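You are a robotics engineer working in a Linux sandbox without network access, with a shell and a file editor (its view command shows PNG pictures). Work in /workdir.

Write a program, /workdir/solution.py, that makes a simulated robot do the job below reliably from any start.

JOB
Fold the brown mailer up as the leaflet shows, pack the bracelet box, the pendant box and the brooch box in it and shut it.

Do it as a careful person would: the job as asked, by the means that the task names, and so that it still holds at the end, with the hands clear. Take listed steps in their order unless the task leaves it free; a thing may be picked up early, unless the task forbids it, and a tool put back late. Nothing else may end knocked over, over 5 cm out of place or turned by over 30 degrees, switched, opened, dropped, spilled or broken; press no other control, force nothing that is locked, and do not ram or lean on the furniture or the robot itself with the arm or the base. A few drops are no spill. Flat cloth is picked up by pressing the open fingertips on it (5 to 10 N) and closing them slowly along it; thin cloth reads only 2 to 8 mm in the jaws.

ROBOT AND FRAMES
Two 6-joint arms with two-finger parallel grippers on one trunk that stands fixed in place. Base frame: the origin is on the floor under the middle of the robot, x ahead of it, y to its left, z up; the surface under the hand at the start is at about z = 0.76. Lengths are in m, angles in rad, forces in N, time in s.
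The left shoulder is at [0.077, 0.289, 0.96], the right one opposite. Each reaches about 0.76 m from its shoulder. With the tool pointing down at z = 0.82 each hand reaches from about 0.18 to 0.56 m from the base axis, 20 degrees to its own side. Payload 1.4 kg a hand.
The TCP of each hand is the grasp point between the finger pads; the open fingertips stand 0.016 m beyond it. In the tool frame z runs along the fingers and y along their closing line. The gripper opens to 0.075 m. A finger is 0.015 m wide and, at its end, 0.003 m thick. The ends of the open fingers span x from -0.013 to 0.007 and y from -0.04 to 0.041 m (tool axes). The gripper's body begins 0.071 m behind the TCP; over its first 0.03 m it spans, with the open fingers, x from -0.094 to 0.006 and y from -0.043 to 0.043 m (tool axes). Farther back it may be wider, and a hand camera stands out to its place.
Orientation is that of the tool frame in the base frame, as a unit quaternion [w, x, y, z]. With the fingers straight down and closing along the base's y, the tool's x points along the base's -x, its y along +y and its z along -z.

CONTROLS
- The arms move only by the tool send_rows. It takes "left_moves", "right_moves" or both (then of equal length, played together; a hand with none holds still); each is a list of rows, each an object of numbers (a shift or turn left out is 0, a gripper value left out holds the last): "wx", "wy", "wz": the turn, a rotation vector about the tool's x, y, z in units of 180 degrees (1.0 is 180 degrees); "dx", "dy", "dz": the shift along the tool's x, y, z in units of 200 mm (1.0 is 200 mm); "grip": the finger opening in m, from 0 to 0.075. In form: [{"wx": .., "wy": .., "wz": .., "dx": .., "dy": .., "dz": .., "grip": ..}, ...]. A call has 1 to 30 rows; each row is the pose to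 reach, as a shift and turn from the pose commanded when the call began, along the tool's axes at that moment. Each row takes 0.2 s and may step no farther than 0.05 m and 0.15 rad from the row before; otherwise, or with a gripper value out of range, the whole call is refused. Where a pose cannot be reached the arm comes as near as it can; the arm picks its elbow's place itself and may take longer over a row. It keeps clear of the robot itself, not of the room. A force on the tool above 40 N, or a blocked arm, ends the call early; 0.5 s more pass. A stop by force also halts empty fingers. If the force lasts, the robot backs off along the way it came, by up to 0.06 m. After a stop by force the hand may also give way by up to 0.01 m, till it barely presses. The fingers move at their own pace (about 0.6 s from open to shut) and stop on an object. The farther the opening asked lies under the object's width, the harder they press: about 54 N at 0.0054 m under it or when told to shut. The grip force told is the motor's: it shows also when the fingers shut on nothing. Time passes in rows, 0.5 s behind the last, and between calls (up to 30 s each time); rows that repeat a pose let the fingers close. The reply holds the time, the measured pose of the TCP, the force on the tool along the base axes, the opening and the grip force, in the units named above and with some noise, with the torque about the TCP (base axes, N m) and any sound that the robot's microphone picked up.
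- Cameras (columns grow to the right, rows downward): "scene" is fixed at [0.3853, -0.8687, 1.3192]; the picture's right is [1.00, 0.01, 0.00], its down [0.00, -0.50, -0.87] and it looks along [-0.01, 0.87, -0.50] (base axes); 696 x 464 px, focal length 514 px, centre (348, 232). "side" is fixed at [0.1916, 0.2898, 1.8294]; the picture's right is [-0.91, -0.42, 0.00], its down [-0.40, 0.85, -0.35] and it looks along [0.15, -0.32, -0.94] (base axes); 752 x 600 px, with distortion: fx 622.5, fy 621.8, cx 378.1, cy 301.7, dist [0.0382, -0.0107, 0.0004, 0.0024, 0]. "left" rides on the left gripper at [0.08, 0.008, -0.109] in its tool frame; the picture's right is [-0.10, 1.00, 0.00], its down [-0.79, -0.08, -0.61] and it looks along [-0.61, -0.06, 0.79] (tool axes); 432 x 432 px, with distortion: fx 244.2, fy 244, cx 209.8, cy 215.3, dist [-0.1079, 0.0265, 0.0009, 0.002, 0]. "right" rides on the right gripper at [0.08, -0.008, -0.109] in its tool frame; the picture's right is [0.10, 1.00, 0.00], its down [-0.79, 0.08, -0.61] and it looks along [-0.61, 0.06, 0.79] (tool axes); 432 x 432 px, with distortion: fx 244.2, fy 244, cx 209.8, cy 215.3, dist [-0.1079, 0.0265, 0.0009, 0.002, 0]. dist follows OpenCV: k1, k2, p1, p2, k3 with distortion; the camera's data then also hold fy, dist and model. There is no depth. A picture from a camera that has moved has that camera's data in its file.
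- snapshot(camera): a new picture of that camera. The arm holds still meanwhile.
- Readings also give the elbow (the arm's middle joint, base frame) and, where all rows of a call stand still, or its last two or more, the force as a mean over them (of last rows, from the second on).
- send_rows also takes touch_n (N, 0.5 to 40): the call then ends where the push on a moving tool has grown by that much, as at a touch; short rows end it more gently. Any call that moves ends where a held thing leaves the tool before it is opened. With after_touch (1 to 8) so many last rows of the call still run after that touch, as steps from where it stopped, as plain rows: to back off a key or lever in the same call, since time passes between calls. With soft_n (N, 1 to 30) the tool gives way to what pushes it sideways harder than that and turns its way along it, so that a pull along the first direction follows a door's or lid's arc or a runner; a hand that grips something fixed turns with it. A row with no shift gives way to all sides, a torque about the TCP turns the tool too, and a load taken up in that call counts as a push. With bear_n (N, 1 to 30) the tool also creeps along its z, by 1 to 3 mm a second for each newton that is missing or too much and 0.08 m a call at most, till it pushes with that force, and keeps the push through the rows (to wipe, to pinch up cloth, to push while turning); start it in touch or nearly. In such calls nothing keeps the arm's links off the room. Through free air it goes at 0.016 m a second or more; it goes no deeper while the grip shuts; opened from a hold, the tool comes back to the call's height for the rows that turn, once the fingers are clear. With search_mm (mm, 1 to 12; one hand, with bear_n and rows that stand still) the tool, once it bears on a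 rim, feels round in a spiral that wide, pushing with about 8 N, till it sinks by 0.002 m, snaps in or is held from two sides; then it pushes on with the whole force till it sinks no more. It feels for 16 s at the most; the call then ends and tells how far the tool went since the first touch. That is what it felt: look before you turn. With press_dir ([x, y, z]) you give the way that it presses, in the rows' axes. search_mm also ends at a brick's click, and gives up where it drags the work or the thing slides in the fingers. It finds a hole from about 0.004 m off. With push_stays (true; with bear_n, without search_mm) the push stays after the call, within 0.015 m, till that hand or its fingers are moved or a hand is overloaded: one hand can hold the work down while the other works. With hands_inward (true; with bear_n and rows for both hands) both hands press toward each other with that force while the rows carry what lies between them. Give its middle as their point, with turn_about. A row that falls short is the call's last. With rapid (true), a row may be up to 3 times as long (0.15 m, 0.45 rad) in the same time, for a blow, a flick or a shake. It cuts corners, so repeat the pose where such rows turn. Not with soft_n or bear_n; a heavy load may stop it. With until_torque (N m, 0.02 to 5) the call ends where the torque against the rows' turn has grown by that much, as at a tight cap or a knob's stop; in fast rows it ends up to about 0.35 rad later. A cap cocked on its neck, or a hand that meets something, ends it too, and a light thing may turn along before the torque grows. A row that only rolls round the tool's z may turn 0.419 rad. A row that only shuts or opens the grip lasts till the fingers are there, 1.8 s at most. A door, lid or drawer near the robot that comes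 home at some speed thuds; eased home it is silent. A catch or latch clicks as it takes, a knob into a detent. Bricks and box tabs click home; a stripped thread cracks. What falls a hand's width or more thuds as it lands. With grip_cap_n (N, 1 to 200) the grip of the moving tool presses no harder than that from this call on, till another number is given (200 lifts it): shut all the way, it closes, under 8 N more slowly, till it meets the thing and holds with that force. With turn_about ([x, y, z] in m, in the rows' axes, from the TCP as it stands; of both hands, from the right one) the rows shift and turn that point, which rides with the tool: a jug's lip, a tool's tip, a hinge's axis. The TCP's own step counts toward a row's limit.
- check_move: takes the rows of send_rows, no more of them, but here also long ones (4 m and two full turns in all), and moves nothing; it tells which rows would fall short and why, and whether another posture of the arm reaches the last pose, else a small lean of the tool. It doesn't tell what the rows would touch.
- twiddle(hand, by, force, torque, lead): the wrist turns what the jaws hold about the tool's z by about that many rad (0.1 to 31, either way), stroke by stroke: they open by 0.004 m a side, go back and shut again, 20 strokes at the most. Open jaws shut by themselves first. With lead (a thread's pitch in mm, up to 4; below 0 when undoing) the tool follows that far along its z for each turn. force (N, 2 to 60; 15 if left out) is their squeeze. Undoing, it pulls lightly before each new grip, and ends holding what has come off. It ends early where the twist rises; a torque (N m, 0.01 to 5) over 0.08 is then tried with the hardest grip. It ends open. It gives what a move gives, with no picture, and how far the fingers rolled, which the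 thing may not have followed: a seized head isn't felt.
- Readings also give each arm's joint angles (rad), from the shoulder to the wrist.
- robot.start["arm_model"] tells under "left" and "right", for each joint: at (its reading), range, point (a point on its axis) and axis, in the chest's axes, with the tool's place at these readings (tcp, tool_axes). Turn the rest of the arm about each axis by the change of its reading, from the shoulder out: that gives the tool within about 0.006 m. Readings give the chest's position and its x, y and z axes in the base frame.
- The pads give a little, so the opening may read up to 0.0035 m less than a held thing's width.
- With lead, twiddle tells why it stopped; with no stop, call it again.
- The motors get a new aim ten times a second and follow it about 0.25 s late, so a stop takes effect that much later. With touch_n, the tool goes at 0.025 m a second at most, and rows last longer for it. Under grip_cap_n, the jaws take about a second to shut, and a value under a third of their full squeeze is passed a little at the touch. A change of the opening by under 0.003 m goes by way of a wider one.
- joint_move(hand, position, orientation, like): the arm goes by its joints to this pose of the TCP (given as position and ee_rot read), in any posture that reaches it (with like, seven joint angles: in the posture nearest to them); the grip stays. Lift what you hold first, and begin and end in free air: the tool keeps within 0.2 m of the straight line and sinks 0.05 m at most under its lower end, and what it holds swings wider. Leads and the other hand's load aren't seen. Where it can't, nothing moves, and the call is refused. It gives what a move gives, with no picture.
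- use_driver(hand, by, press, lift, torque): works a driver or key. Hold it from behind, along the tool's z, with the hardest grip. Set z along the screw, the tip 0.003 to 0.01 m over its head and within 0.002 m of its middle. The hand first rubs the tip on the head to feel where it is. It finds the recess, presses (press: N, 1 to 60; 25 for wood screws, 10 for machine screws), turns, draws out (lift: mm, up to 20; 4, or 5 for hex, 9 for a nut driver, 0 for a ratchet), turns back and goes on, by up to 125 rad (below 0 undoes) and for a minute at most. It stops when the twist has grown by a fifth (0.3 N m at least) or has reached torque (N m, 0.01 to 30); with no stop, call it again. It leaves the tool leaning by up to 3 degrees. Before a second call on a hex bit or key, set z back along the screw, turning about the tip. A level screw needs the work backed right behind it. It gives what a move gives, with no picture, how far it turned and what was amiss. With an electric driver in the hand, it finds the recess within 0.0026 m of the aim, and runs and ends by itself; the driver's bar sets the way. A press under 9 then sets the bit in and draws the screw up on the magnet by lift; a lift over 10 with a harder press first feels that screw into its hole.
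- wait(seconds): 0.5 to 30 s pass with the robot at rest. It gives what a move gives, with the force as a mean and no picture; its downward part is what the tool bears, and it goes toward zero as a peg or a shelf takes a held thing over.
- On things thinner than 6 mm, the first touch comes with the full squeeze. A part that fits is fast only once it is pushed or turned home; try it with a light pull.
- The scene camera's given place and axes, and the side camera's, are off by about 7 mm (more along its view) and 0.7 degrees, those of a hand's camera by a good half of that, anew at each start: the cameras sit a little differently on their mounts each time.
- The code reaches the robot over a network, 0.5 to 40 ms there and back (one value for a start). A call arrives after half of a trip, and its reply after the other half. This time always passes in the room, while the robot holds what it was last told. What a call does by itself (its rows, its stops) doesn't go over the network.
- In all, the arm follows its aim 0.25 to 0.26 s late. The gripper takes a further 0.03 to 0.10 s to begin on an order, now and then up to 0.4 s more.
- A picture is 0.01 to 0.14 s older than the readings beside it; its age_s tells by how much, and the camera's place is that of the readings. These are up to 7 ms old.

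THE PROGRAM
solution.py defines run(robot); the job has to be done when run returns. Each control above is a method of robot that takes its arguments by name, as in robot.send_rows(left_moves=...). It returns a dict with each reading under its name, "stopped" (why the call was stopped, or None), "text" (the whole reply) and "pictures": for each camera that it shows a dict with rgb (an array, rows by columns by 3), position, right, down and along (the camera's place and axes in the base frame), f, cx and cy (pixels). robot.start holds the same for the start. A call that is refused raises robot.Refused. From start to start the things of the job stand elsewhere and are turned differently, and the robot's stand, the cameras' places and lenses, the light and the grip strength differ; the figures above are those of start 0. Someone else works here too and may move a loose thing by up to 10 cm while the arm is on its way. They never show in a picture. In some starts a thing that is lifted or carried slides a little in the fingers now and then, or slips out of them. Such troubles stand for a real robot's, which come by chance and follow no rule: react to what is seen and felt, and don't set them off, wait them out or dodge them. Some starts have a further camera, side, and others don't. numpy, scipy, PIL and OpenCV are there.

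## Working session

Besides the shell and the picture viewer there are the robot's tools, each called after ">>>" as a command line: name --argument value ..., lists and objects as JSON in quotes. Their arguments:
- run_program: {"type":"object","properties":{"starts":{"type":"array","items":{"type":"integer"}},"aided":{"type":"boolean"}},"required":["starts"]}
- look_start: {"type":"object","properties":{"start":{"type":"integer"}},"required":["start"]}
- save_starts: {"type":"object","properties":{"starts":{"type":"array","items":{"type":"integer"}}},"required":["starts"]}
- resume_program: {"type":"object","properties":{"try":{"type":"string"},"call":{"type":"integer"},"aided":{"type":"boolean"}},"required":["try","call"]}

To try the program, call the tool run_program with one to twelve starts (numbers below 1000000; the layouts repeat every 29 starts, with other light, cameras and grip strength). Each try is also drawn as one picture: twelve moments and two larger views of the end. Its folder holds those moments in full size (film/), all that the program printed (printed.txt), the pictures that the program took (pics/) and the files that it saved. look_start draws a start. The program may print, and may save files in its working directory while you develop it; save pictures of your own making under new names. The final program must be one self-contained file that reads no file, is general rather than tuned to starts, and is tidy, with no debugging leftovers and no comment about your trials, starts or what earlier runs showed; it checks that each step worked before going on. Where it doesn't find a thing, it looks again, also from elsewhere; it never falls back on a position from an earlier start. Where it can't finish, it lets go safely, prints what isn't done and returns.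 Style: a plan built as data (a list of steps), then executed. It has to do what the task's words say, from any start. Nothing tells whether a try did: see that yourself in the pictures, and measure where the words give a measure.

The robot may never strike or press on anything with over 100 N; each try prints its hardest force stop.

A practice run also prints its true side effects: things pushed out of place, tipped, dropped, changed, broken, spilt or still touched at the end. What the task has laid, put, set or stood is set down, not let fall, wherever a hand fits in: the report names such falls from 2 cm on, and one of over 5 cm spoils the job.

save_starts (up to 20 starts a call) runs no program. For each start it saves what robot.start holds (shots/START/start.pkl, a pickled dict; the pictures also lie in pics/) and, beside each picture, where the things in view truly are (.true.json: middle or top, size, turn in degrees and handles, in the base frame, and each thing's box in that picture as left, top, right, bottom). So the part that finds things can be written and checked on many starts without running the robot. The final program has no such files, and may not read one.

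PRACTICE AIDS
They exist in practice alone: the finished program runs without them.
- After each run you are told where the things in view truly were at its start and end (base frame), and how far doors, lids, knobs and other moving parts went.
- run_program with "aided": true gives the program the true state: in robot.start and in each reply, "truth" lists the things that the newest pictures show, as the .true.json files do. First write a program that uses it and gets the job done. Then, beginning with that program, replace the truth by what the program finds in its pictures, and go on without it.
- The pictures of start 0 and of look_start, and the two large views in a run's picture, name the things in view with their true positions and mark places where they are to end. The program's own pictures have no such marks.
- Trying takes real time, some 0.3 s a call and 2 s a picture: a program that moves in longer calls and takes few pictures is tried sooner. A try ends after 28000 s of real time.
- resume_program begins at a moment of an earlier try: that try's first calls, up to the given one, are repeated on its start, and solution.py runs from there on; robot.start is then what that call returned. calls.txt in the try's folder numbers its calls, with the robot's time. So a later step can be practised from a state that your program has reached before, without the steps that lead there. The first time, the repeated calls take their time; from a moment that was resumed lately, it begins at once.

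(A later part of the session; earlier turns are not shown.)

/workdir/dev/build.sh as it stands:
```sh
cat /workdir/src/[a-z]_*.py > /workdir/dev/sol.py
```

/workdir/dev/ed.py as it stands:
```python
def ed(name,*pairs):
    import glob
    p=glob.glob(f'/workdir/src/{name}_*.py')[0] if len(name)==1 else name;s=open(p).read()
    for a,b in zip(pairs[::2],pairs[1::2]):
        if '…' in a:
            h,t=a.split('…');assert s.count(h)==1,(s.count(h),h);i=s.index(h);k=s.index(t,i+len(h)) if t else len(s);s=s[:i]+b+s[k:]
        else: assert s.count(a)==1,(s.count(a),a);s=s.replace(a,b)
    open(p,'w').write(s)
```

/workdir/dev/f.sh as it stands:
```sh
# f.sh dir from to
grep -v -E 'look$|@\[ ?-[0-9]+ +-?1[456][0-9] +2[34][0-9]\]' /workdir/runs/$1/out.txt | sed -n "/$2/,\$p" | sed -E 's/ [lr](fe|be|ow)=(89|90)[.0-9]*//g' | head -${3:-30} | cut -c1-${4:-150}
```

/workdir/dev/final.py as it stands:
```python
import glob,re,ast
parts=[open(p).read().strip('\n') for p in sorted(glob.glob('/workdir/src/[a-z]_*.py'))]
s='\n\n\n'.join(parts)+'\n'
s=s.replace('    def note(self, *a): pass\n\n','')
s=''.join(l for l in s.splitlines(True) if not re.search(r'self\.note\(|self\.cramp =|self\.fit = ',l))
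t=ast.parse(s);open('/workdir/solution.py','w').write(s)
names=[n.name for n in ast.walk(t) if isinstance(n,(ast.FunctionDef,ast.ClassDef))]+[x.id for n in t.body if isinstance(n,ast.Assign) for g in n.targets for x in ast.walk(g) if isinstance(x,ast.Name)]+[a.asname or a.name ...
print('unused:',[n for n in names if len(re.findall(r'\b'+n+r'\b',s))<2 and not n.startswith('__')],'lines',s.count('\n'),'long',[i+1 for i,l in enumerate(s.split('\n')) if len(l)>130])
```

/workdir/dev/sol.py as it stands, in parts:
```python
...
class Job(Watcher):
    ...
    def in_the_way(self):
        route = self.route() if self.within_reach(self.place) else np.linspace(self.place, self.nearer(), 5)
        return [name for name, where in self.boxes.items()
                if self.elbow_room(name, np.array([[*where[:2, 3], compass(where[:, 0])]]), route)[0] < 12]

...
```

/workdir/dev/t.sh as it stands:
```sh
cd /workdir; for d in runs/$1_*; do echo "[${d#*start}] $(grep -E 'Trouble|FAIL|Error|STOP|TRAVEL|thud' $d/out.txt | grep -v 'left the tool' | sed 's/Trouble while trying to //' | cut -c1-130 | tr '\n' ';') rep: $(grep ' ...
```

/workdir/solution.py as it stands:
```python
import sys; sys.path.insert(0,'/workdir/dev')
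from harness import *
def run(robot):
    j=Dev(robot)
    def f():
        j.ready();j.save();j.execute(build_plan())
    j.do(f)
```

>>> run_program --starts '[334,363,392,587,589]' --aided true

```text
start 334: the program ran to its end; ended at 1370 s after 702 calls; force stops 1, the hardest at 40 N; side effects: none; picture: runs/094_start334/film.png
truly, at the start (base frame, m): brown mailer middle [0.347, 0.391, 0.761], turned -16.0 degrees; bracelet box middle [0.42, 0.087, 0.769], turned -58.0 degrees; brown mailer inside top [0.348, 0.395, 0.763], turned -16.0 degrees; pendant box middle [0.633, 0.147, 0.769], turned -82.0 degrees; brooch box middle [0.61, 0.493, 0.769], turned -153.0 degrees; brown mailer front wall middle [0.319, 0.293, 0.761], turned to 0.0 degrees (shut 90.0, open 0.0); brown mailer left outer wall middle [0.209, 0.431, 0.761], turned to 0.0 degrees (shut 90.0, open 0.0); brown mailer back wall middle [0.376, 0.489, 0.761], turned to -0.0 degrees (shut 90.0, open 0.0); brown mailer left front ear middle [0.19, 0.332, 0.761], turned to -0.0 degrees (shut 90.0, open 0.0); brown mailer right outer wall middle [0.486, 0.35, 0.761], turned to 0.0 degrees (shut 90.0, open 0.0); brown mailer left wall top middle [0.172, 0.442, 0.761], turned to 0.0 degrees (shut 90.0, open 0.0); brown mailer right front ear middle [0.449, 0.256, 0.761], turned to -0.0 degrees (shut 90.0, open 0.0); brown mailer left back ear middle [0.246, 0.525, 0.761], turned to 0.0 degrees (shut 90.0, open 0.0); brown mailer right back ear middle [0.505, 0.45, 0.761], turned to 0.0 degrees (shut 90.0, open 0.0); brown mailer right wall top middle [0.523, 0.34, 0.761], turned to 0.0 degrees (shut 90.0, open 0.0); brown mailer left inner wall middle [0.135, 0.453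, 0.761], turned to 0.0 degrees (shut 90.0, open 0.0)
truly, at the end (base frame, m): brown mailer middle [0.418, 0.133, 0.761], turned -86.0 degrees; bracelet box middle [0.462, 0.13, 0.772], turned 94.0 degrees; brown mailer inside top [0.422, 0.134, 0.763], turned -86.0 degrees; pendant box middle [0.392, 0.165, 0.772], turned 93.0 degrees; brooch box middle [0.403, 0.096, 0.772], turned 4.0 degrees; brown mailer left wall top middle [0.412, 0.238, 0.833], turned to 88.6 degrees (shut 90.0, open 0.0); brown mailer right wall top middle [0.425, 0.028, 0.832], turned to 92.4 degrees (shut 90.0, open 0.0); brown mailer left front ear middle [0.373, 0.236, 0.798], turned to 89.6 degrees (shut 90.0, open 0.0); brown mailer left lid wing middle [0.413, 0.227, 0.804], turned to 96.5 degrees (shut 90.0, open 0.0); brown mailer left outer wall middle [0.411, 0.242, 0.797], turned to 89.6 degrees (shut 90.0, open 0.0); brown mailer left inner wall middle [0.412, 0.234, 0.798], turned to 90.8 degrees (shut 90.0, open 0.0); brown mailer right front ear middle [0.386, 0.026, 0.798], turned to 89.6 degrees (shut 90.0, open 0.0); brown mailer right lid wing middle [0.424, 0.039, 0.804], turned to 96.5 degrees (shut 90.0, open 0.0); brown mailer right outer wall middle [0.425, 0.025, 0.797], turned to 89.6 degrees (shut 90.0, open 0.0); brown mailer right inner wall middle [0.425, 0.032, 0.797], turned to 87.0 degrees (shut 90.0, open 0.0); brown mailer left back ear middle [0.447, 0.24, 0.795], turned to 89.6 degrees (shut 90.0, open 0.0)
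truly, parts that move: brown mailer front wall turns from 90 (shut) to 0 (open) degrees: 0 at the start, 0 to 157.1 on the way, 85.8 at the end; brown mailer left outer wall turns from 90 (shut) to 0 (open) degrees: 0 at the start, -0.1 to 90.4 on the way, 89.6 at the end; brown mailer back wall turns from 90 (shut) to 0 (open) degrees: -0 at the start, -0 to 160.9 on the way, 91.1 at the end; brown mailer left front ear turns from 90 (shut) to 0 (open) degrees: -0 at the start, -58.3 to 155.5 on the way, 89.6 at the end; brown mailer right outer wall turns from 90 (shut) to 0 (open) degrees: 0 at the start, -0.1 to 90.3 on the way, 89.6 at the end; brown mailer left wall top turns from 90 (shut) to 0 (open) degrees: 0 at the start, -0.1 to 98.6 on the way, 88.6 at the end; brown mailer right front ear turns from 90 (shut) to 0 (open) degrees: -0 at the start, -64.7 to 153.7 on the way, 89.6 at the end; brown mailer left back ear turns from 90 (shut) to 0 (open) degrees: 0 at the start, -76.7 to 165.1 on the way, 89.6 at the end

start 363: the program ran to its end; ended at 1306 s after 681 calls; force stops 0; side effects: none; picture: runs/094_start363/film.png
truly, at the start (base frame, m): brown mailer middle [0.347, 0.391, 0.761], turned -16.0 degrees; bracelet box middle [0.42, 0.087, 0.769], turned -58.0 degrees; brown mailer inside top [0.348, 0.395, 0.763], turned -16.0 degrees; pendant box middle [0.633, 0.147, 0.769], turned -82.0 degrees; brooch box middle [0.61, 0.493, 0.769], turned -153.0 degrees; brown mailer front wall middle [0.319, 0.293, 0.761], turned to 0.0 degrees (shut 90.0, open 0.0); brown mailer left front ear middle [0.19, 0.332, 0.761], turned to -0.0 degrees (shut 90.0, open 0.0); brown mailer left outer wall middle [0.209, 0.431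, 0.761], turned to 0.0 degrees (shut 90.0, open 0.0); brown mailer left wall top middle [0.172, 0.442, 0.761], turned to 0.0 degrees (shut 90.0, open 0.0); brown mailer left inner wall middle [0.135, 0.453, 0.761], turned to 0.0 degrees (shut 90.0, open 0.0); brown mailer back wall middle [0.376, 0.489, 0.761], turned to -0.0 degrees (shut 90.0, open 0.0); brown mailer left back ear middle [0.246, 0.525, 0.761], turned to 0.0 degrees (shut 90.0, open 0.0); brown mailer right front ear middle [0.449, 0.256, 0.761], turned to -0.0 degrees (shut 90.0, open 0.0); brown mailer right outer wall middle [0.486, 0.35, 0.761], turned to 0.0 degrees (shut 90.0, open 0.0); brown mailer right wall top middle [0.523, 0.34, 0.761], turned to 0.0 degrees (shut 90.0, open 0.0); brown mailer right back ear middle [0.505, 0.45, 0.761], turned to 0.0 degrees (shut 90.0, open 0.0)
truly, at the end (base frame, m): brown mailer middle [0.414, 0.133, 0.761], turned -86.0 degrees; bracelet box middle [0.457, 0.134, 0.772], turned -86.0 degrees; brown mailer inside top [0.418, 0.133, 0.763], turned -86.0 degrees; pendant box middle [0.391, 0.163, 0.772], turned 94.0 degrees; brooch box middle [0.396, 0.088, 0.772], turned 94.0 degrees; brown mailer left wall top middle [0.407, 0.237, 0.833], turned to 85.6 degrees (shut 90.0, open 0.0); brown mailer right wall top middle [0.421, 0.028, 0.833], turned to 88.1 degrees (shut 90.0, open 0.0); brown mailer left front ear middle [0.368, 0.235, 0.798], turned to 89.6 degrees (shut 90.0, open 0.0); brown mailer left lid wing middle [0.408, 0.227, 0.804], turned to 95.4 degrees (shut 90.0, open 0.0); brown mailer left outer wall middle [0.407, 0.241, 0.797], turned to 89.6 degrees (shut 90.0, open 0.0); brown mailer right front ear middle [0.382, 0.025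, 0.798], turned to 89.6 degrees (shut 90.0, open 0.0); brown mailer left inner wall middle [0.407, 0.234, 0.798], turned to 93.8 degrees (shut 90.0, open 0.0); brown mailer right lid wing middle [0.42, 0.038, 0.803], turned to 95.7 degrees (shut 90.0, open 0.0); brown mailer right outer wall middle [0.421, 0.024, 0.797], turned to 89.6 degrees (shut 90.0, open 0.0); brown mailer right inner wall middle [0.421, 0.031, 0.798], turned to 91.3 degrees (shut 90.0, open 0.0); brown mailer left back ear middle [0.443, 0.24, 0.795], turned to 89.6 degrees (shut 90.0, open 0.0)
truly, parts that move: brown mailer front wall turns from 90 (shut) to 0 (open) degrees: 0 at the start, 0 to 157.2 on the way, 85.8 at the end; brown mailer left front ear turns from 90 (shut) to 0 (open) degrees: -0 at the start, -58.7 to 153.1 on the way, 89.6 at the end; brown mailer left outer wall turns from 90 (shut) to 0 (open) degrees: 0 at the start, -0.1 to 90.4 on the way, 89.6 at the end; brown mailer left wall top turns from 90 (shut) to 0 (open) degrees: 0 at the start, -0.1 to 98.1 on the way, 85.6 at the end; brown mailer left inner wall turns from 90 (shut) to 0 (open) degrees: 0 at the start, 0 to 109.7 on the way, 93.8 at the end; brown mailer back wall turns from 90 (shut) to 0 (open) degrees: -0 at the start, -0.1 to 161.2 on the way, 91.1 at the end; brown mailer left back ear turns from 90 (shut) to 0 (open) degrees: 0 at the start, -77.8 to 157.7 on the way, 89.6 at the end; brown mailer right front ear turns from 90 (shut) to 0 (open) degrees: -0 at the start, -65.1 to 152.5 on the way, 89.6 at the end

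start 392: the program ran to its end; ended at 1378 s after 680 calls; force stops 0; side effects: none; picture: runs/094_start392/film.png
truly, at the start (base frame, m): brown mailer middle [0.347, 0.391, 0.761], turned -16.0 degrees; bracelet box middle [0.42, 0.087, 0.769], turned -58.0 degrees; brown mailer inside top [0.348, 0.395, 0.763], turned -16.0 degrees; pendant box middle [0.633, 0.147, 0.769], turned -82.0 degrees; brooch box middle [0.61, 0.493, 0.769], turned -153.0 degrees; brown mailer front wall middle [0.319, 0.293, 0.761], turned to 0.0 degrees (shut 90.0, open 0.0); brown mailer left front ear middle [0.19, 0.332, 0.761], turned to -0.0 degrees (shut 90.0, open 0.0); brown mailer left outer wall middle [0.209, 0.431, 0.761], turned to 0.0 degrees (shut 90.0, open 0.0); brown mailer right front ear middle [0.449, 0.256, 0.761], turned to -0.0 degrees (shut 90.0, open 0.0); brown mailer left wall top middle [0.172, 0.442, 0.761], turned to 0.0 degrees (shut 90.0, open 0.0); brown mailer right outer wall middle [0.486, 0.35, 0.761], turned to 0.0 degrees (shut 90.0, open 0.0); brown mailer back wall middle [0.376, 0.489, 0.761], turned to -0.0 degrees (shut 90.0, open 0.0); brown mailer left inner wall middle [0.135, 0.453, 0.761], turned to 0.0 degrees (shut 90.0, open 0.0); brown mailer left back ear middle [0.246, 0.525, 0.761], turned to 0.0 degrees (shut 90.0, open 0.0); brown mailer right wall top middle [0.523, 0.34, 0.761], turned to 0.0 degrees (shut 90.0, open 0.0); brown mailer right back ear middle [0.505, 0.45, 0.761], turned to 0.0 degrees (shut 90.0, open 0.0)
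truly, at the end (base frame, m): brown mailer middle [0.418, 0.14, 0.761], turned -85.0 degrees; bracelet box middle [0.454, 0.141, 0.772], turned -86.0 degrees; brown mailer inside top [0.422, 0.141, 0.763], turned -85.0 degrees; pendant box middle [0.39, 0.162, 0.772], turned 95.0 degrees; brooch box middle [0.394, 0.085, 0.772], turned 93.0 degrees; brown mailer left wall top middle [0.41, 0.245, 0.833], turned to 83.4 degrees (shut 90.0, open 0.0); brown mailer right wall top middle [0.426, 0.035, 0.833], turned to 88.1 degrees (shut 90.0, open 0.0); brown mailer left front ear middle [0.372, 0.242, 0.797], turned to 89.6 degrees (shut 90.0, open 0.0); brown mailer left lid wing middle [0.411, 0.234, 0.804], turned to 96.2 degrees (shut 90.0, open 0.0); brown mailer left outer wall middle [0.41, 0.248, 0.797], turned to 89.6 degrees (shut 90.0, open 0.0); brown mailer left inner wall middle [0.41, 0.241, 0.798], turned to 96.0 degrees (shut 90.0, open 0.0); brown mailer right front ear middle [0.389, 0.032, 0.797], turned to 89.6 degrees (shut 90.0, open 0.0); brown mailer right lid wing middle [0.426, 0.047, 0.804], turned to 96.8 degrees (shut 90.0, open 0.0); brown mailer right outer wall middle [0.427, 0.032, 0.797], turned to 89.6 degrees (shut 90.0, open 0.0); brown mailer right inner wall middle [0.426, 0.039, 0.798], turned to 91.3 degrees (shut 90.0, open 0.0); brown mailer left back ear middle [0.445, 0.248, 0.795], turned to 89.6 degrees (shut 90.0, open 0.0)
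truly, parts that move: brown mailer front wall turns from 90 (shut) to 0 (open) degrees: 0 at the start, 0 to 157.1 on the way, 87.3 at the end; brown mailer left front ear turns from 90 (shut) to 0 (open) degrees: -0 at the start, -58.5 to 155.7 on the way, 89.6 at the end; brown mailer left outer wall turns from 90 (shut) to 0 (open) degrees: 0 at the start, -0.1 to 90.3 on the way, 89.6 at the end; brown mailer right front ear turns from 90 (shut) to 0 (open) degrees: -0 at the start, -64.8 to 153.2 on the way, 89.6 at the end; brown mailer left wall top turns from 90 (shut) to 0 (open) degrees: 0 at the start, -0.1 to 98.6 on the way, 83.4 at the end; brown mailer right outer wall turns from 90 (shut) to 0 (open) degrees: 0 at the start, -0.1 to 90.4 on the way, 89.6 at the end; brown mailer back wall turns from 90 (shut) to 0 (open) degrees: -0 at the start, -0 to 161.1 on the way, 91.1 at the end; brown mailer left inner wall turns from 90 (shut) to 0 (open) degrees: 0 at the start, -1.5 to 103.4 on the way, 96 at the end

start 587: the program ran to its end; ended at 1002 s after 525 calls; force stops 0; side effects: none; picture: runs/094_start587/film.png
truly, at the start (base frame, m): brown mailer middle [0.423, 0.034, 0.761], turned -109.0 degrees; bracelet box middle [0.39, -0.381, 0.769], turned -99.0 degrees; brown mailer inside top [0.427, 0.033, 0.763], turned -109.0 degrees; pendant box middle [0.591, -0.266, 0.769], turned 63.0 degrees; brooch box middle [0.476, -0.246, 0.769], turned 68.0 degrees; brown mailer front wall middle [0.327, 0.067, 0.761], turned to 0.0 degrees (shut 90.0, open 0.0); brown mailer right inner wall middle [0.353, -0.175, 0.761], turned to 0.0 degrees (shut 90.0, open 0.0); brown mailer right front ear middle [0.285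, -0.062, 0.761], turned to -0.0 degrees (shut 90.0, open 0.0); brown mailer right wall top middle [0.365, -0.139, 0.761], turned to 0.0 degrees (shut 90.0, open 0.0); brown mailer right outer wall middle [0.378, -0.102, 0.761], turned to 0.0 degrees (shut 90.0, open 0.0); brown mailer left front ear middle [0.371, 0.194, 0.761], turned to -0.0 degrees (shut 90.0, open 0.0); brown mailer right back ear middle [0.476, -0.126, 0.761], turned to 0.0 degrees (shut 90.0, open 0.0); brown mailer left outer wall middle [0.469, 0.171, 0.761], turned to 0.0 degrees (shut 90.0, open 0.0); brown mailer back wall middle [0.52, 0.002, 0.761], turned to -0.0 degrees (shut 90.0, open 0.0); brown mailer left wall top middle [0.481, 0.208, 0.761], turned to 0.0 degrees (shut 90.0, open 0.0); brown mailer right lid wing middle [0.577, -0.148, 0.761], turned to 0.0 degrees (shut 90.0, open 0.0)
truly, at the end (base frame, m): brown mailer middle [0.41, 0.133, 0.761], turned -88.0 degrees; bracelet box middle [0.454, 0.131, 0.772], turned 92.0 degrees; brown mailer inside top [0.414, 0.133, 0.763], turned -88.0 degrees; pendant box middle [0.384, 0.162, 0.772], turned 92.0 degrees; brooch box middle [0.387, 0.076, 0.772], turned 92.0 degrees; brown mailer left wall top middle [0.406, 0.238, 0.832], turned to 90.4 degrees (shut 90.0, open 0.0); brown mailer right wall top middle [0.415, 0.028, 0.832], turned to 91.8 degrees (shut 90.0, open 0.0); brown mailer left front ear middle [0.368, 0.237, 0.797], turned to 89.6 degrees (shut 90.0, open 0.0); brown mailer left lid wing middle [0.407, 0.227, 0.804], turned to 96.1 degrees (shut 90.0, open 0.0); brown mailer right front ear middle [0.377, 0.027, 0.797], turned to 89.6 degrees (shut 90.0, open 0.0); brown mailer left outer wall middle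 [0.406, 0.242, 0.797], turned to 89.6 degrees (shut 90.0, open 0.0); brown mailer left inner wall middle [0.406, 0.235, 0.797], turned to 89.1 degrees (shut 90.0, open 0.0); brown mailer right lid wing middle [0.415, 0.039, 0.804], turned to 96.0 degrees (shut 90.0, open 0.0); brown mailer right outer wall middle [0.415, 0.025, 0.797], turned to 89.6 degrees (shut 90.0, open 0.0); brown mailer right inner wall middle [0.415, 0.032, 0.797], turned to 87.6 degrees (shut 90.0, open 0.0); brown mailer left back ear middle [0.442, 0.24, 0.795], turned to 89.6 degrees (shut 90.0, open 0.0)
truly, parts that move: brown mailer front wall turns from 90 (shut) to 0 (open) degrees: 0 at the start, 0 to 160 on the way, 87.1 at the end; brown mailer right inner wall turns from 90 (shut) to 0 (open) degrees: 0 at the start, -1.5 to 110.4 on the way, 87.6 at the end; brown mailer right front ear turns from 90 (shut) to 0 (open) degrees: -0 at the start, -74.1 to 156.5 on the way, 89.6 at the end; brown mailer right wall top turns from 90 (shut) to 0 (open) degrees: 0 at the start, -0.1 to 98.9 on the way, 91.8 at the end; brown mailer right outer wall turns from 90 (shut) to 0 (open) degrees: 0 at the start, -0.1 to 90.3 on the way, 89.6 at the end; brown mailer left front ear turns from 90 (shut) to 0 (open) degrees: -0 at the start, -74.1 to 163.2 on the way, 89.6 at the end; brown mailer right back ear turns from 90 (shut) to 0 (open) degrees: 0 at the start, -77.9 to 159.2 on the way, 89.6 at the end; brown mailer left outer wall turns from 90 (shut) to 0 (open) degrees: 0 at the start, -0.1 to 90.4 on the way, 89.6 at the end

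start 589: the program ran to its end; ended at 1098 s after 565 calls; force stops 0; side effects: none; picture: runs/094_start589/film.png
truly, at the start (base frame, m): brown mailer middle [0.294, 0.19, 0.761], turned -86.0 degrees; bracelet box middle [0.321, -0.153, 0.769], turned -149.0 degrees; brown mailer inside top [0.298, 0.19, 0.763], turned -86.0 degrees; pendant box middle [0.542, -0.093, 0.769], turned 111.0 degrees; brooch box middle [0.537, 0.009, 0.769], turned -27.0 degrees; brown mailer right inner wall middle [0.31, -0.031, 0.761], turned to 0.0 degrees (shut 90.0, open 0.0); brown mailer right wall top middle [0.308, 0.007, 0.761], turned to 0.0 degrees (shut 90.0, open 0.0); brown mailer right outer wall middle [0.305, 0.046, 0.761], turned to 0.0 degrees (shut 90.0, open 0.0); brown mailer right front ear middle [0.204, 0.048, 0.761], turned to -0.0 degrees (shut 90.0, open 0.0); brown mailer back wall middle [0.396, 0.197, 0.761], turned to -0.0 degrees (shut 90.0, open 0.0); brown mailer front wall middle [0.193, 0.182, 0.761], turned to 0.0 degrees (shut 90.0, open 0.0); brown mailer right back ear middle [0.405, 0.062, 0.761], turned to 0.0 degrees (shut 90.0, open 0.0); brown mailer left outer wall middle [0.284, 0.333, 0.761], turned to 0.0 degrees (shut 90.0, open 0.0); brown mailer left back ear middle [0.385, 0.332, 0.761], turned to 0.0 degrees (shut 90.0, open 0.0); brown mailer left front ear middle [0.184, 0.317, 0.761], turned to -0.0 degrees (shut 90.0, open 0.0); brown mailer lid middle [0.496, 0.204, 0.761], turned to -0.0 degrees (shut 90.0, open 0.0)
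truly, at the end (base frame, m): brown mailer middle [0.419, 0.124, 0.761], turned -89.0 degrees; bracelet box middle [0.462, 0.125, 0.772], turned -89.0 degrees; pendant box middle [0.393, 0.156, 0.772], turned -90.0 degrees; brooch box middle [0.394, 0.08, 0.772], turned 0.0 degrees; brown mailer left wall top middle [0.418, 0.229, 0.833], turned to 81.8 degrees (shut 90.0, open 0.0); brown mailer right wall top middle [0.421, 0.019, 0.833], turned to 82.9 degrees (shut 90.0, open 0.0); brown mailer left front ear middle [0.379, 0.229, 0.797], turned to 89.6 degrees (shut 90.0, open 0.0); brown mailer left lid wing middle [0.418, 0.218, 0.804], turned to 96.4 degrees (shut 90.0, open 0.0); brown mailer right front ear middle [0.382, 0.019, 0.797], turned to 89.6 degrees (shut 90.0, open 0.0); brown mailer left outer wall middle [0.418, 0.233, 0.797], turned to 89.7 degrees (shut 90.0, open 0.0); brown mailer left inner wall middle [0.418, 0.226, 0.798], turned to 97.5 degrees (shut 90.0, open 0.0); brown mailer right lid wing middle [0.421, 0.03, 0.804], turned to 96.0 degrees (shut 90.0, open 0.0); brown mailer right outer wall middle [0.421, 0.016, 0.797], turned to 89.7 degrees (shut 90.0, open 0.0); brown mailer right inner wall middle [0.421, 0.023, 0.798], turned to 96.5 degrees (shut 90.0, open 0.0); brown mailer left back ear middle [0.454, 0.23, 0.795], turned to 89.6 degrees (shut 90.0, open 0.0); brown mailer lid middle [0.42, 0.124, 0.83], turned to 91.0 degrees (shut 90.0, open 0.0)
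truly, parts that move: brown mailer right inner wall turns from 90 (shut) to 0 (open) degrees: 0 at the start, -1.1 to 108.9 on the way, 96.5 at the end; brown mailer right wall top turns from 90 (shut) to 0 (open) degrees: 0 at the start, 0 to 97.9 on the way, 82.9 at the end; brown mailer right outer wall turns from 90 (shut) to 0 (open) degrees: 0 at the start, 0 to 90.3 on the way, 89.7 at the end; brown mailer right front ear turns from 90 (shut) to 0 (open) degrees: -0 at the start, -64.2 to 154.8 on the way, 89.6 at the end; brown mailer back wall turns from 90 (shut) to 0 (open) degrees: -0 at the start, -0 to 161.1 on the way, 91.1 at the end; brown mailer front wall turns from 90 (shut) to 0 (open) degrees: 0 at the start, 0 to 156.9 on the way, 86.7 at the end; brown mailer right back ear turns from 90 (shut) to 0 (open) degrees: 0 at the start, -77.7 to 154 on the way, 89.6 at the end; brown mailer left outer wall turns from 90 (shut) to 0 (open) degrees: 0 at the start, -0.1 to 90.3 on the way, 89.7 at the end
```

```bash
cd /workdir; sh dev/t.sh 094 | cut -c1-900
```

```text
[334] clear a way for the blank: the bracelet box is no longer where it was.;clear a way for the blank: the bracelet box is no longer where it was.;513 STOP stopped in row 4 (right hand): the force on the tool passed its limit [-0.6, 1.2, 4.4] [0.9, 1.0, -0.4] rwt=99.1 riw=45.3;roll the right side in: an arm was stopped: stopped in row 4 (right hand): the force on the tool passed its limit at 40 N (the rea;pack the pendant box: the pendant box is no longer where it was.; rep:  3 clear a way for the blank; 2 pack the pendant box; 
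[363] clear a way for the blank: the fingers have missed the bracelet box.;clear a way for the blank: the bracelet box is no longer where it was.;562 TRAVEL right att 9 worst 0.06 len 637 n 27 off[-0.8 1.1 -0.5]; rep:  3 clear a way for the blank; 
[392] pack the pendant box: the pendant box is no longer where it was.;565 STOP stopped in row 6 (left hand): the force on the tool changed by as much [-1.3, -1.4, 0.6] [-0.6, 1.2, -0.2] l=-22.1; rep:  2 clear a way for the blank; 2 draw the blank within reach of both hands; 2 pack the brooch box; 2 pack the pendant box; 
[587]  rep:  
[589]  rep:  3 move the boxes out of the way; 
```

```bash
cd /workdir; cp -r src keep/src_094; F='l38 t|l58 t-150'; grep -vE "$F" runs/094_start334/out.txt | sed -n '8,42p' | cut -c1-150; echo; grep -vE "$F" runs/094_start363/out.txt | sed -n '8,34p'| cut -c1-150; echo; sh dev/f.sh 094_start334 '## roll the right' 14 170;  sh dev/f.sh 094_start392 '## pack the pend' 40 150 | grep -vE "$F"
```

```text
== 9 t10 [350 387 74]
9 ## clear a way for the blank
  plan 0.00 3.91 r r48 l32 t-132 @[-278 -162    4] -> r5 l32 t-175 @[ 626 -101  764]
spot brac True [-7 -3] 1
11 moved [-72.1 -29.6] -0
Trouble while trying to clear a way for the blank: the bracelet box is no longer where it was.
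== 16 t20 [349 387 74]
16 ## clear a way for the blank off[0.2 -1.7 0]
  plan 0.05 5.54 l r-132 l52 t48 @[-251 -179    8] -> r-10 l52 t170 @[576 -89 768]
spot brac True [-8 0] 0
19 moved [-13.6 -8.9] 0 off[0.2 -1.7 0]
Trouble while trying to clear a way for the blank: the bracelet box is no longer where it was.
== 24 t43 [350 386 74]
24 ## clear a way for the blank
  plan 0.04 5.90 l r-133 l52 t47 @[-252 -194    8] -> r-10 l52 t170 @[596 -89 768]
spot brac True [-7 1] 0
27 moved [-0.9 -1.2] 0
30 grip l tip[-253 -195 7] F[0 0 0] gap 40.3 lag[-0.4 -0.4 -0.6]
34 grip down l tip[-386 -369 8] F[0 -1 0] gap 40.0 lag[0 1.7 -0.4]
== 41 t82 [350 386 74]
41 ## clear a way for the blank
  plan 0.00 3.63 l r-47 l45 t133 @[ 176 -222    4] -> r-25 l45 t155 @[630 480 764]
spot broo True [-1 -3] 0
44 moved [0 -0.6] 0
47 grip l tip[176 -222 4] F[0 0 0] gap 52.1 lag[0.4 0.9 0.3]
51 grip down l tip[169 -242 5] F[0 0 0] gap 52.1 lag[-0.4 0.6 1.3]
== 58 t121 [350 386 74]
58 ## draw the blank within reach of both hands
  plan 0.00 0.00 l r-140 l0 t-180 @[-41 -71   3]
70 dragged off[37 0.6 2.3]
  plan 0.00 0.81 l r-30 l28 t105 @[-13 120 228]
  plan 0.00 0.39 r r0 l48 t-120 @[ -92 -171  205]
SEEN [-1 0 0] 0.90 ?liw
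== 75 t155 [312 278 55]
75 ## draw the blank within reach of both hands off[0.2 -1.1 0]

== 9 t10 [351 388 74]
9 ## clear a way for the blank
  plan 0.00 3.24 r r48 l45 t-132 @[-270 -155    4] -> r20 l45 t-160 @[ 660 -100  764]
spot brac True [-3 0] 0
11 moved [2.3 0.9] 0
14 grip r tip[-268 -152 5] F[0 0 -2] gap 0.2 lag[0.5 0.5 0.5]
Trouble while trying to clear a way for the blank: the fingers have missed the bracelet box.
== 22 t32 [352 388 74]
22 ## clear a way for the blank
  plan 0.00 3.49 r r48 l45 t-132 @[-269 -151    4] -> r20 l45 t-160 @[ 660 -100  764]
spot brac True [-2 1] 0
24 moved [86.6 18.4] 2
Trouble while trying to clear a way for the blank: the bracelet box is no longer where it was.
== 29 t39 [351 389 74]
29 ## clear a way for the blank
  plan 0.00 3.28 r r50 l45 t-130 @[-226  -75    4] -> r20 l45 t-160 @[ 660 -100  764]
spot brac True [-5 0] 0
31 moved [2.7 0.8] 0
34 grip r tip[-224 -72 6] F[0 0 -1] gap 40.3 lag[0.5 0.5 2.1]
38 grip down r tip[-381 -434 6] F[0 0 0] gap 40.3 lag[0.4 0.5 1.8]
== 45 t68 [352 388 74]
45 ## clear a way for the blank off[-0.2 1.3 0]
  plan 0.00 3.41 l r-47 l32 t133 @[ 177 -217    4] -> r140 l32 t-40 @[170 580 764]
spot broo True [2 -2] 1
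48 moved [-2.5 -6] 2 off[-0.3 1.3 0.1]
51 grip l tip[171 -219 5] F[0 0 0] gap 52.3 lag[0.1 0.5 0.5] off[-0.3 1.3 0.1]
55 grip down l tip[133 229 6] F[2 1 -5] gap 52.3 lag[0.1 -0.3 1.8] off[-0.3 1.4 0]

502 ## roll the right side in bw=87.8 row=39.5 lwt=91.5 rwt=38.6 l=-17.1
  plan 1.38 1.79 l r-90 l28 t100 @[ 0 30  4] | r r-3 l25 t-128 @[  -3 -187   60]
511 m5 r tip[ -3 -123 83] F[1 2 0] lag[-1 -2.1 -1.3] bw=86.5 row=82.8 rwt=57.2 l=-14.5 riw=1.5
512 m9 r tip[ -3 -101 49] F[ 1 4 -18] gap 23.0 lag[-0.3 -3.8 -2.4] rwt=99.9 riw=42.3
513 STOP stopped in row 4 (right hand): the force on the tool passed its limit [-0.6, 1.2, 4.4] [0.9, 1.0, -0.4] rwt=99.1 riw=45.3
Trouble while trying to roll the right side in: an arm was stopped: stopped in row 4 (right hand): the force on the tool passed its limit at 40 N (the readings are from a
514 STOP stopped in row 1 (right hand): the held thing left the tool; the comma [-0.9, 0.7, 2.8] [-0.2, 1.0, 0.2] riw=48.9 off[0.5 -1 0.1]
SEEN [1 1 0] 0.87 ?rfe
== 526 t992 [422 145 -5] row=50 rwt=63 riw=16
526 ## roll the right side in row=50.9 rfe=88.6 rbe=88.2 rwt=56.8 riw=22.4 off[-0.4 -1.5 0.2]
  plan 1.38 1.88 l r-90 l28 t100 @[ 0 30  4] | r r-9 l61 t-107 @[  -3 -141   48]
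536 m5 r tip[-4 -92 63] F[1 3 0] lag[-1 5.1 3.1] rwt=77.5 riw=27.9 off[-0.3 -1.4 0.3]
537 m9 r tip[ -4 -100 49] F[ 1 8 -19] gap 23.0 lag[-1.1 -2.6 -2.7] rwt=99.7 riw=44.0 off[-0.1 -1.3 0.2]
538 m11 r tip[-3 -88 10] F[0 1 -2] lag[-0.6 0.3 1.7] riw=50.7 off[-0.2 -1.2 0.2]
547 ## pack the pendant box
  plan 0.27 0.36 l r109 l10 t-71 @[-38 480   4] -> r91 l12 t-58 @[394 154 770]
spot pend True [0 1] 1
550 moved [-6.3 -2.8] 14
Trouble while trying to pack the pendant box: the pendant box is no longer where it was.
555 tray bracelet box 0.68
SEEN [-1 -1 0] 0.79 llw 5/11 ?rfe ?riw
== 555 t1060 [417 121 1]
555 ## pack the pendant box
  plan 0.25 0.35 l r-57 l10 t123 @[-43 485   4] -> r-88 l12 t60 @[394 154 770]
spot pend True [-1 0] 0
558 moved [1.1 1.1] -1
561 grip l tip[-42 485 5] F[0 0 0] gap 52.0 lag[-0.5 0.5 0.9]
565 STOP stopped in row 6 (left hand): the force on the tool changed by as much [-1.3, -1.4, 0.6] [-0.6, 1.2, -0.2] l=-22.1
565 grip down l tip[-23 33 16] F[1 1 -1] gap 52.0 lag[-0.8 0.3 6.5]
572 tray bracelet box 0.67 l=-23.3
572 tray pendant box 0.43
SEEN [0 0 0] 0.79 llw 5/11 ?rfe
== 572 t1096 [415 121 1]
572 ## pack the brooch box
  plan 0.00 0.78 l r-26 l45 t154 @[222 354   4] -> r-55 l45 t125 @[370 420 764]
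spot broo True [1 1] -1
575 moved [0.4 -2] -1 l=-21.7
578 grip l tip[223 351 6] F[0 0 -1] gap 52.2 lag[1.5 -0.6 2]
582 grip down l tip[-37 299 6] F[2 0 -5] gap 52.2 lag[1.8 -0.4 2.1]
589 tray bracelet box 0.68 l=-23.3
589 tray pendant box 0.44
SEEN [0 -1 0] 0.79 llw 5/11
== 589 t1130 [415 121 1]
589 ## pack the brooch box
  plan 0.09 0.37 l r-56 l17 t124 @[-42 304   4] -> r-87 l19 t64 @[391  75 771]
spot broo True [-2 0] 1
592 moved [1.7 2.5] 1 l=-21.7
595 grip l tip[-37 303 3] F[0 0 0] gap 52.2 lag[1.9 -0.5 -0.9]
599 grip down l tip[-24 -45 10] F[1 0 -1] gap 52.2 lag[0.5 0.8 -0.5]
606 tray bracelet box 0.68 l=-23.3
606 tray pendant box 0.41
606 tray brooch box 0.88
SEEN [0 -1 0] 0.80 llw 5/11
== 606 t1164 [416 121 1]
```

```bash
cd /workdir/dev; cat > e_tmp.py <<'E'
from ed import ed
ed('h','''not job.in_the_way(),
             tries=4, vital=False)''','''not job.in_the_way(),
             tries=8, vital=False)''')
E
python3 e_tmp.py; sh build.sh; python3 final.py; cd ..; head -30 solution.py; grep -nE '#' solution.py | cut -c1-170; grep -nE 'open\(|pickle|truth|print\(|import ' solution.py; python3 -m pyflakes solution.py 2>&1 | head; tail -16 solution.py
```

```text
unused: ['run'] lines 2264 long []
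"""Folds the brown mailer, packs the three jewellery boxes in it and shuts it.

Lengths are in mm, forces in N, joint angles in rad and all other angles in degrees.
The mailer's frame has its origin under the middle of its floor, X towards the lid and Y to the left.
"""
from collections import Counter
from contextlib import suppress
from dataclasses import dataclass, field, replace
from itertools import chain, compress, islice, product
from typing import Callable

import cv2
import numpy as np
from scipy.optimize import least_squares
from scipy.spatial import KDTree
from scipy.spatial.transform import Rotation

TABLE = 760.0
BOX_SIZES = {"bracelet box": (150, 42, 19), "pendant box": (80, 54, 19), "brooch box": (54, 54, 19)}
SIGN = {"left": 1, "right": -1}
OTHER = {"left": "right", "right": "left"}
EX, EY, EZ = np.eye(3)


class Failed(Exception):
    """A step could not be done."""


# ---------------------------------------------------------------- geometry

29:# ---------------------------------------------------------------- geometry
94:# ---------------------------------------------------------------- the arms
100:JOINT_STIFFNESS = np.array([250, 330, 330, 14, 15, 12.0])  # N m / rad
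110:# How a real arm differs from its readings: joint offsets, camera mount, arm mount, sag under load.
115:# Balls (x, y, z, radius) that cover one shut finger, the rest of the hand and the arm's links.
209:# ---------------------------------------------------------------- the mailer
301:# ---------------------------------------------------------------- seeing
474:    amiss: set  # panels whose edges are not where the fit has them
789:# ---------------------------------------------------------------- moving without bumping into things
815:    poses: np.ndarray  # ways x moments x 4 x 4
821:    shifts: np.ndarray = field(default_factory=pose)  # where the mailer has got to at each moment
822:    pins: bool = False  # whether the fingertips need the table under them
851:        self.latching = None  # the side whose tabs a click would come from
852:        self.whim = 0  # grows with each failure, so that the next try is made in another way
1149:# ---------------------------------------------------------------- movements that fold card
1151:HOLD = 19  # N with which one hand pins the card to the table
1277:    hooked = bend > 75  # then the outer finger has to stand the wall up
1438:# ---------------------------------------------------------------- looking at the work
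1641:# ---------------------------------------------------------------- the job
1646:    place: tuple  # x, y and heading
1648:    ground: list  # points of the mailer that need the table under them
1657:PAD_REACH = 635  # farther out a hand leans so much that its pads do not touch what it presses on
1665:        self.snags = []  # poses in which a hand could not get down to a box
1947:    # ------------------------------------------------------------ the boxes
2108:    # ------------------------------------------------------------ working through the plan
2169:# ---------------------------------------------------------------- the plan
2178:    creases: tuple = ()  # those that the step may leave at any angle
6:from collections import Counter
7:from contextlib import suppress
8:from dataclasses import dataclass, field, replace
9:from itertools import chain, compress, islice, product
10:from typing import Callable
12:import cv2
13:import numpy as np
14:from scipy.optimize import least_squares
15:from scipy.spatial import KDTree
16:from scipy.spatial.transform import Rotation
2152:            print(f"Trouble while trying to {step.name}: {failure}.")
2261:        print(f"Giving up: {failure}.")
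2264:    print("Not done: " + "; ".join(undone) if undone else "The mailer is folded, packed and shut.")
python3.13: No module named pyflakes
    return plan + [Step("shut the lid", Job.shut, "right", is_shut, FOR_LID,
                        ("lid", "tuck flap", "left lid wing", "right lid wing"))]


def run(robot):
    job, plan = Job(robot), build_plan()
    try:
        job.find_blank()
        job.survey()
        job.scan_table()
        job.execute(plan)
    except Failed as failure:
        print(f"Giving up: {failure}.")
        job.withdraw()
    undone = [step.name for step in plan if not step.done(job)]
    print("Not done: " + "; ".join(undone) if undone else "The mailer is folded, packed and shut.")
```

```bash
cd /workdir; cp solution.py keep/sol_095.py; cp -r src keep/src_095; wc -l solution.py; python3 -c "import ast;ast.parse(open('solution.py').read())"; grep -n "truth\|open(\|pickle" solution.py | head
```

```text
2264 solution.py
```

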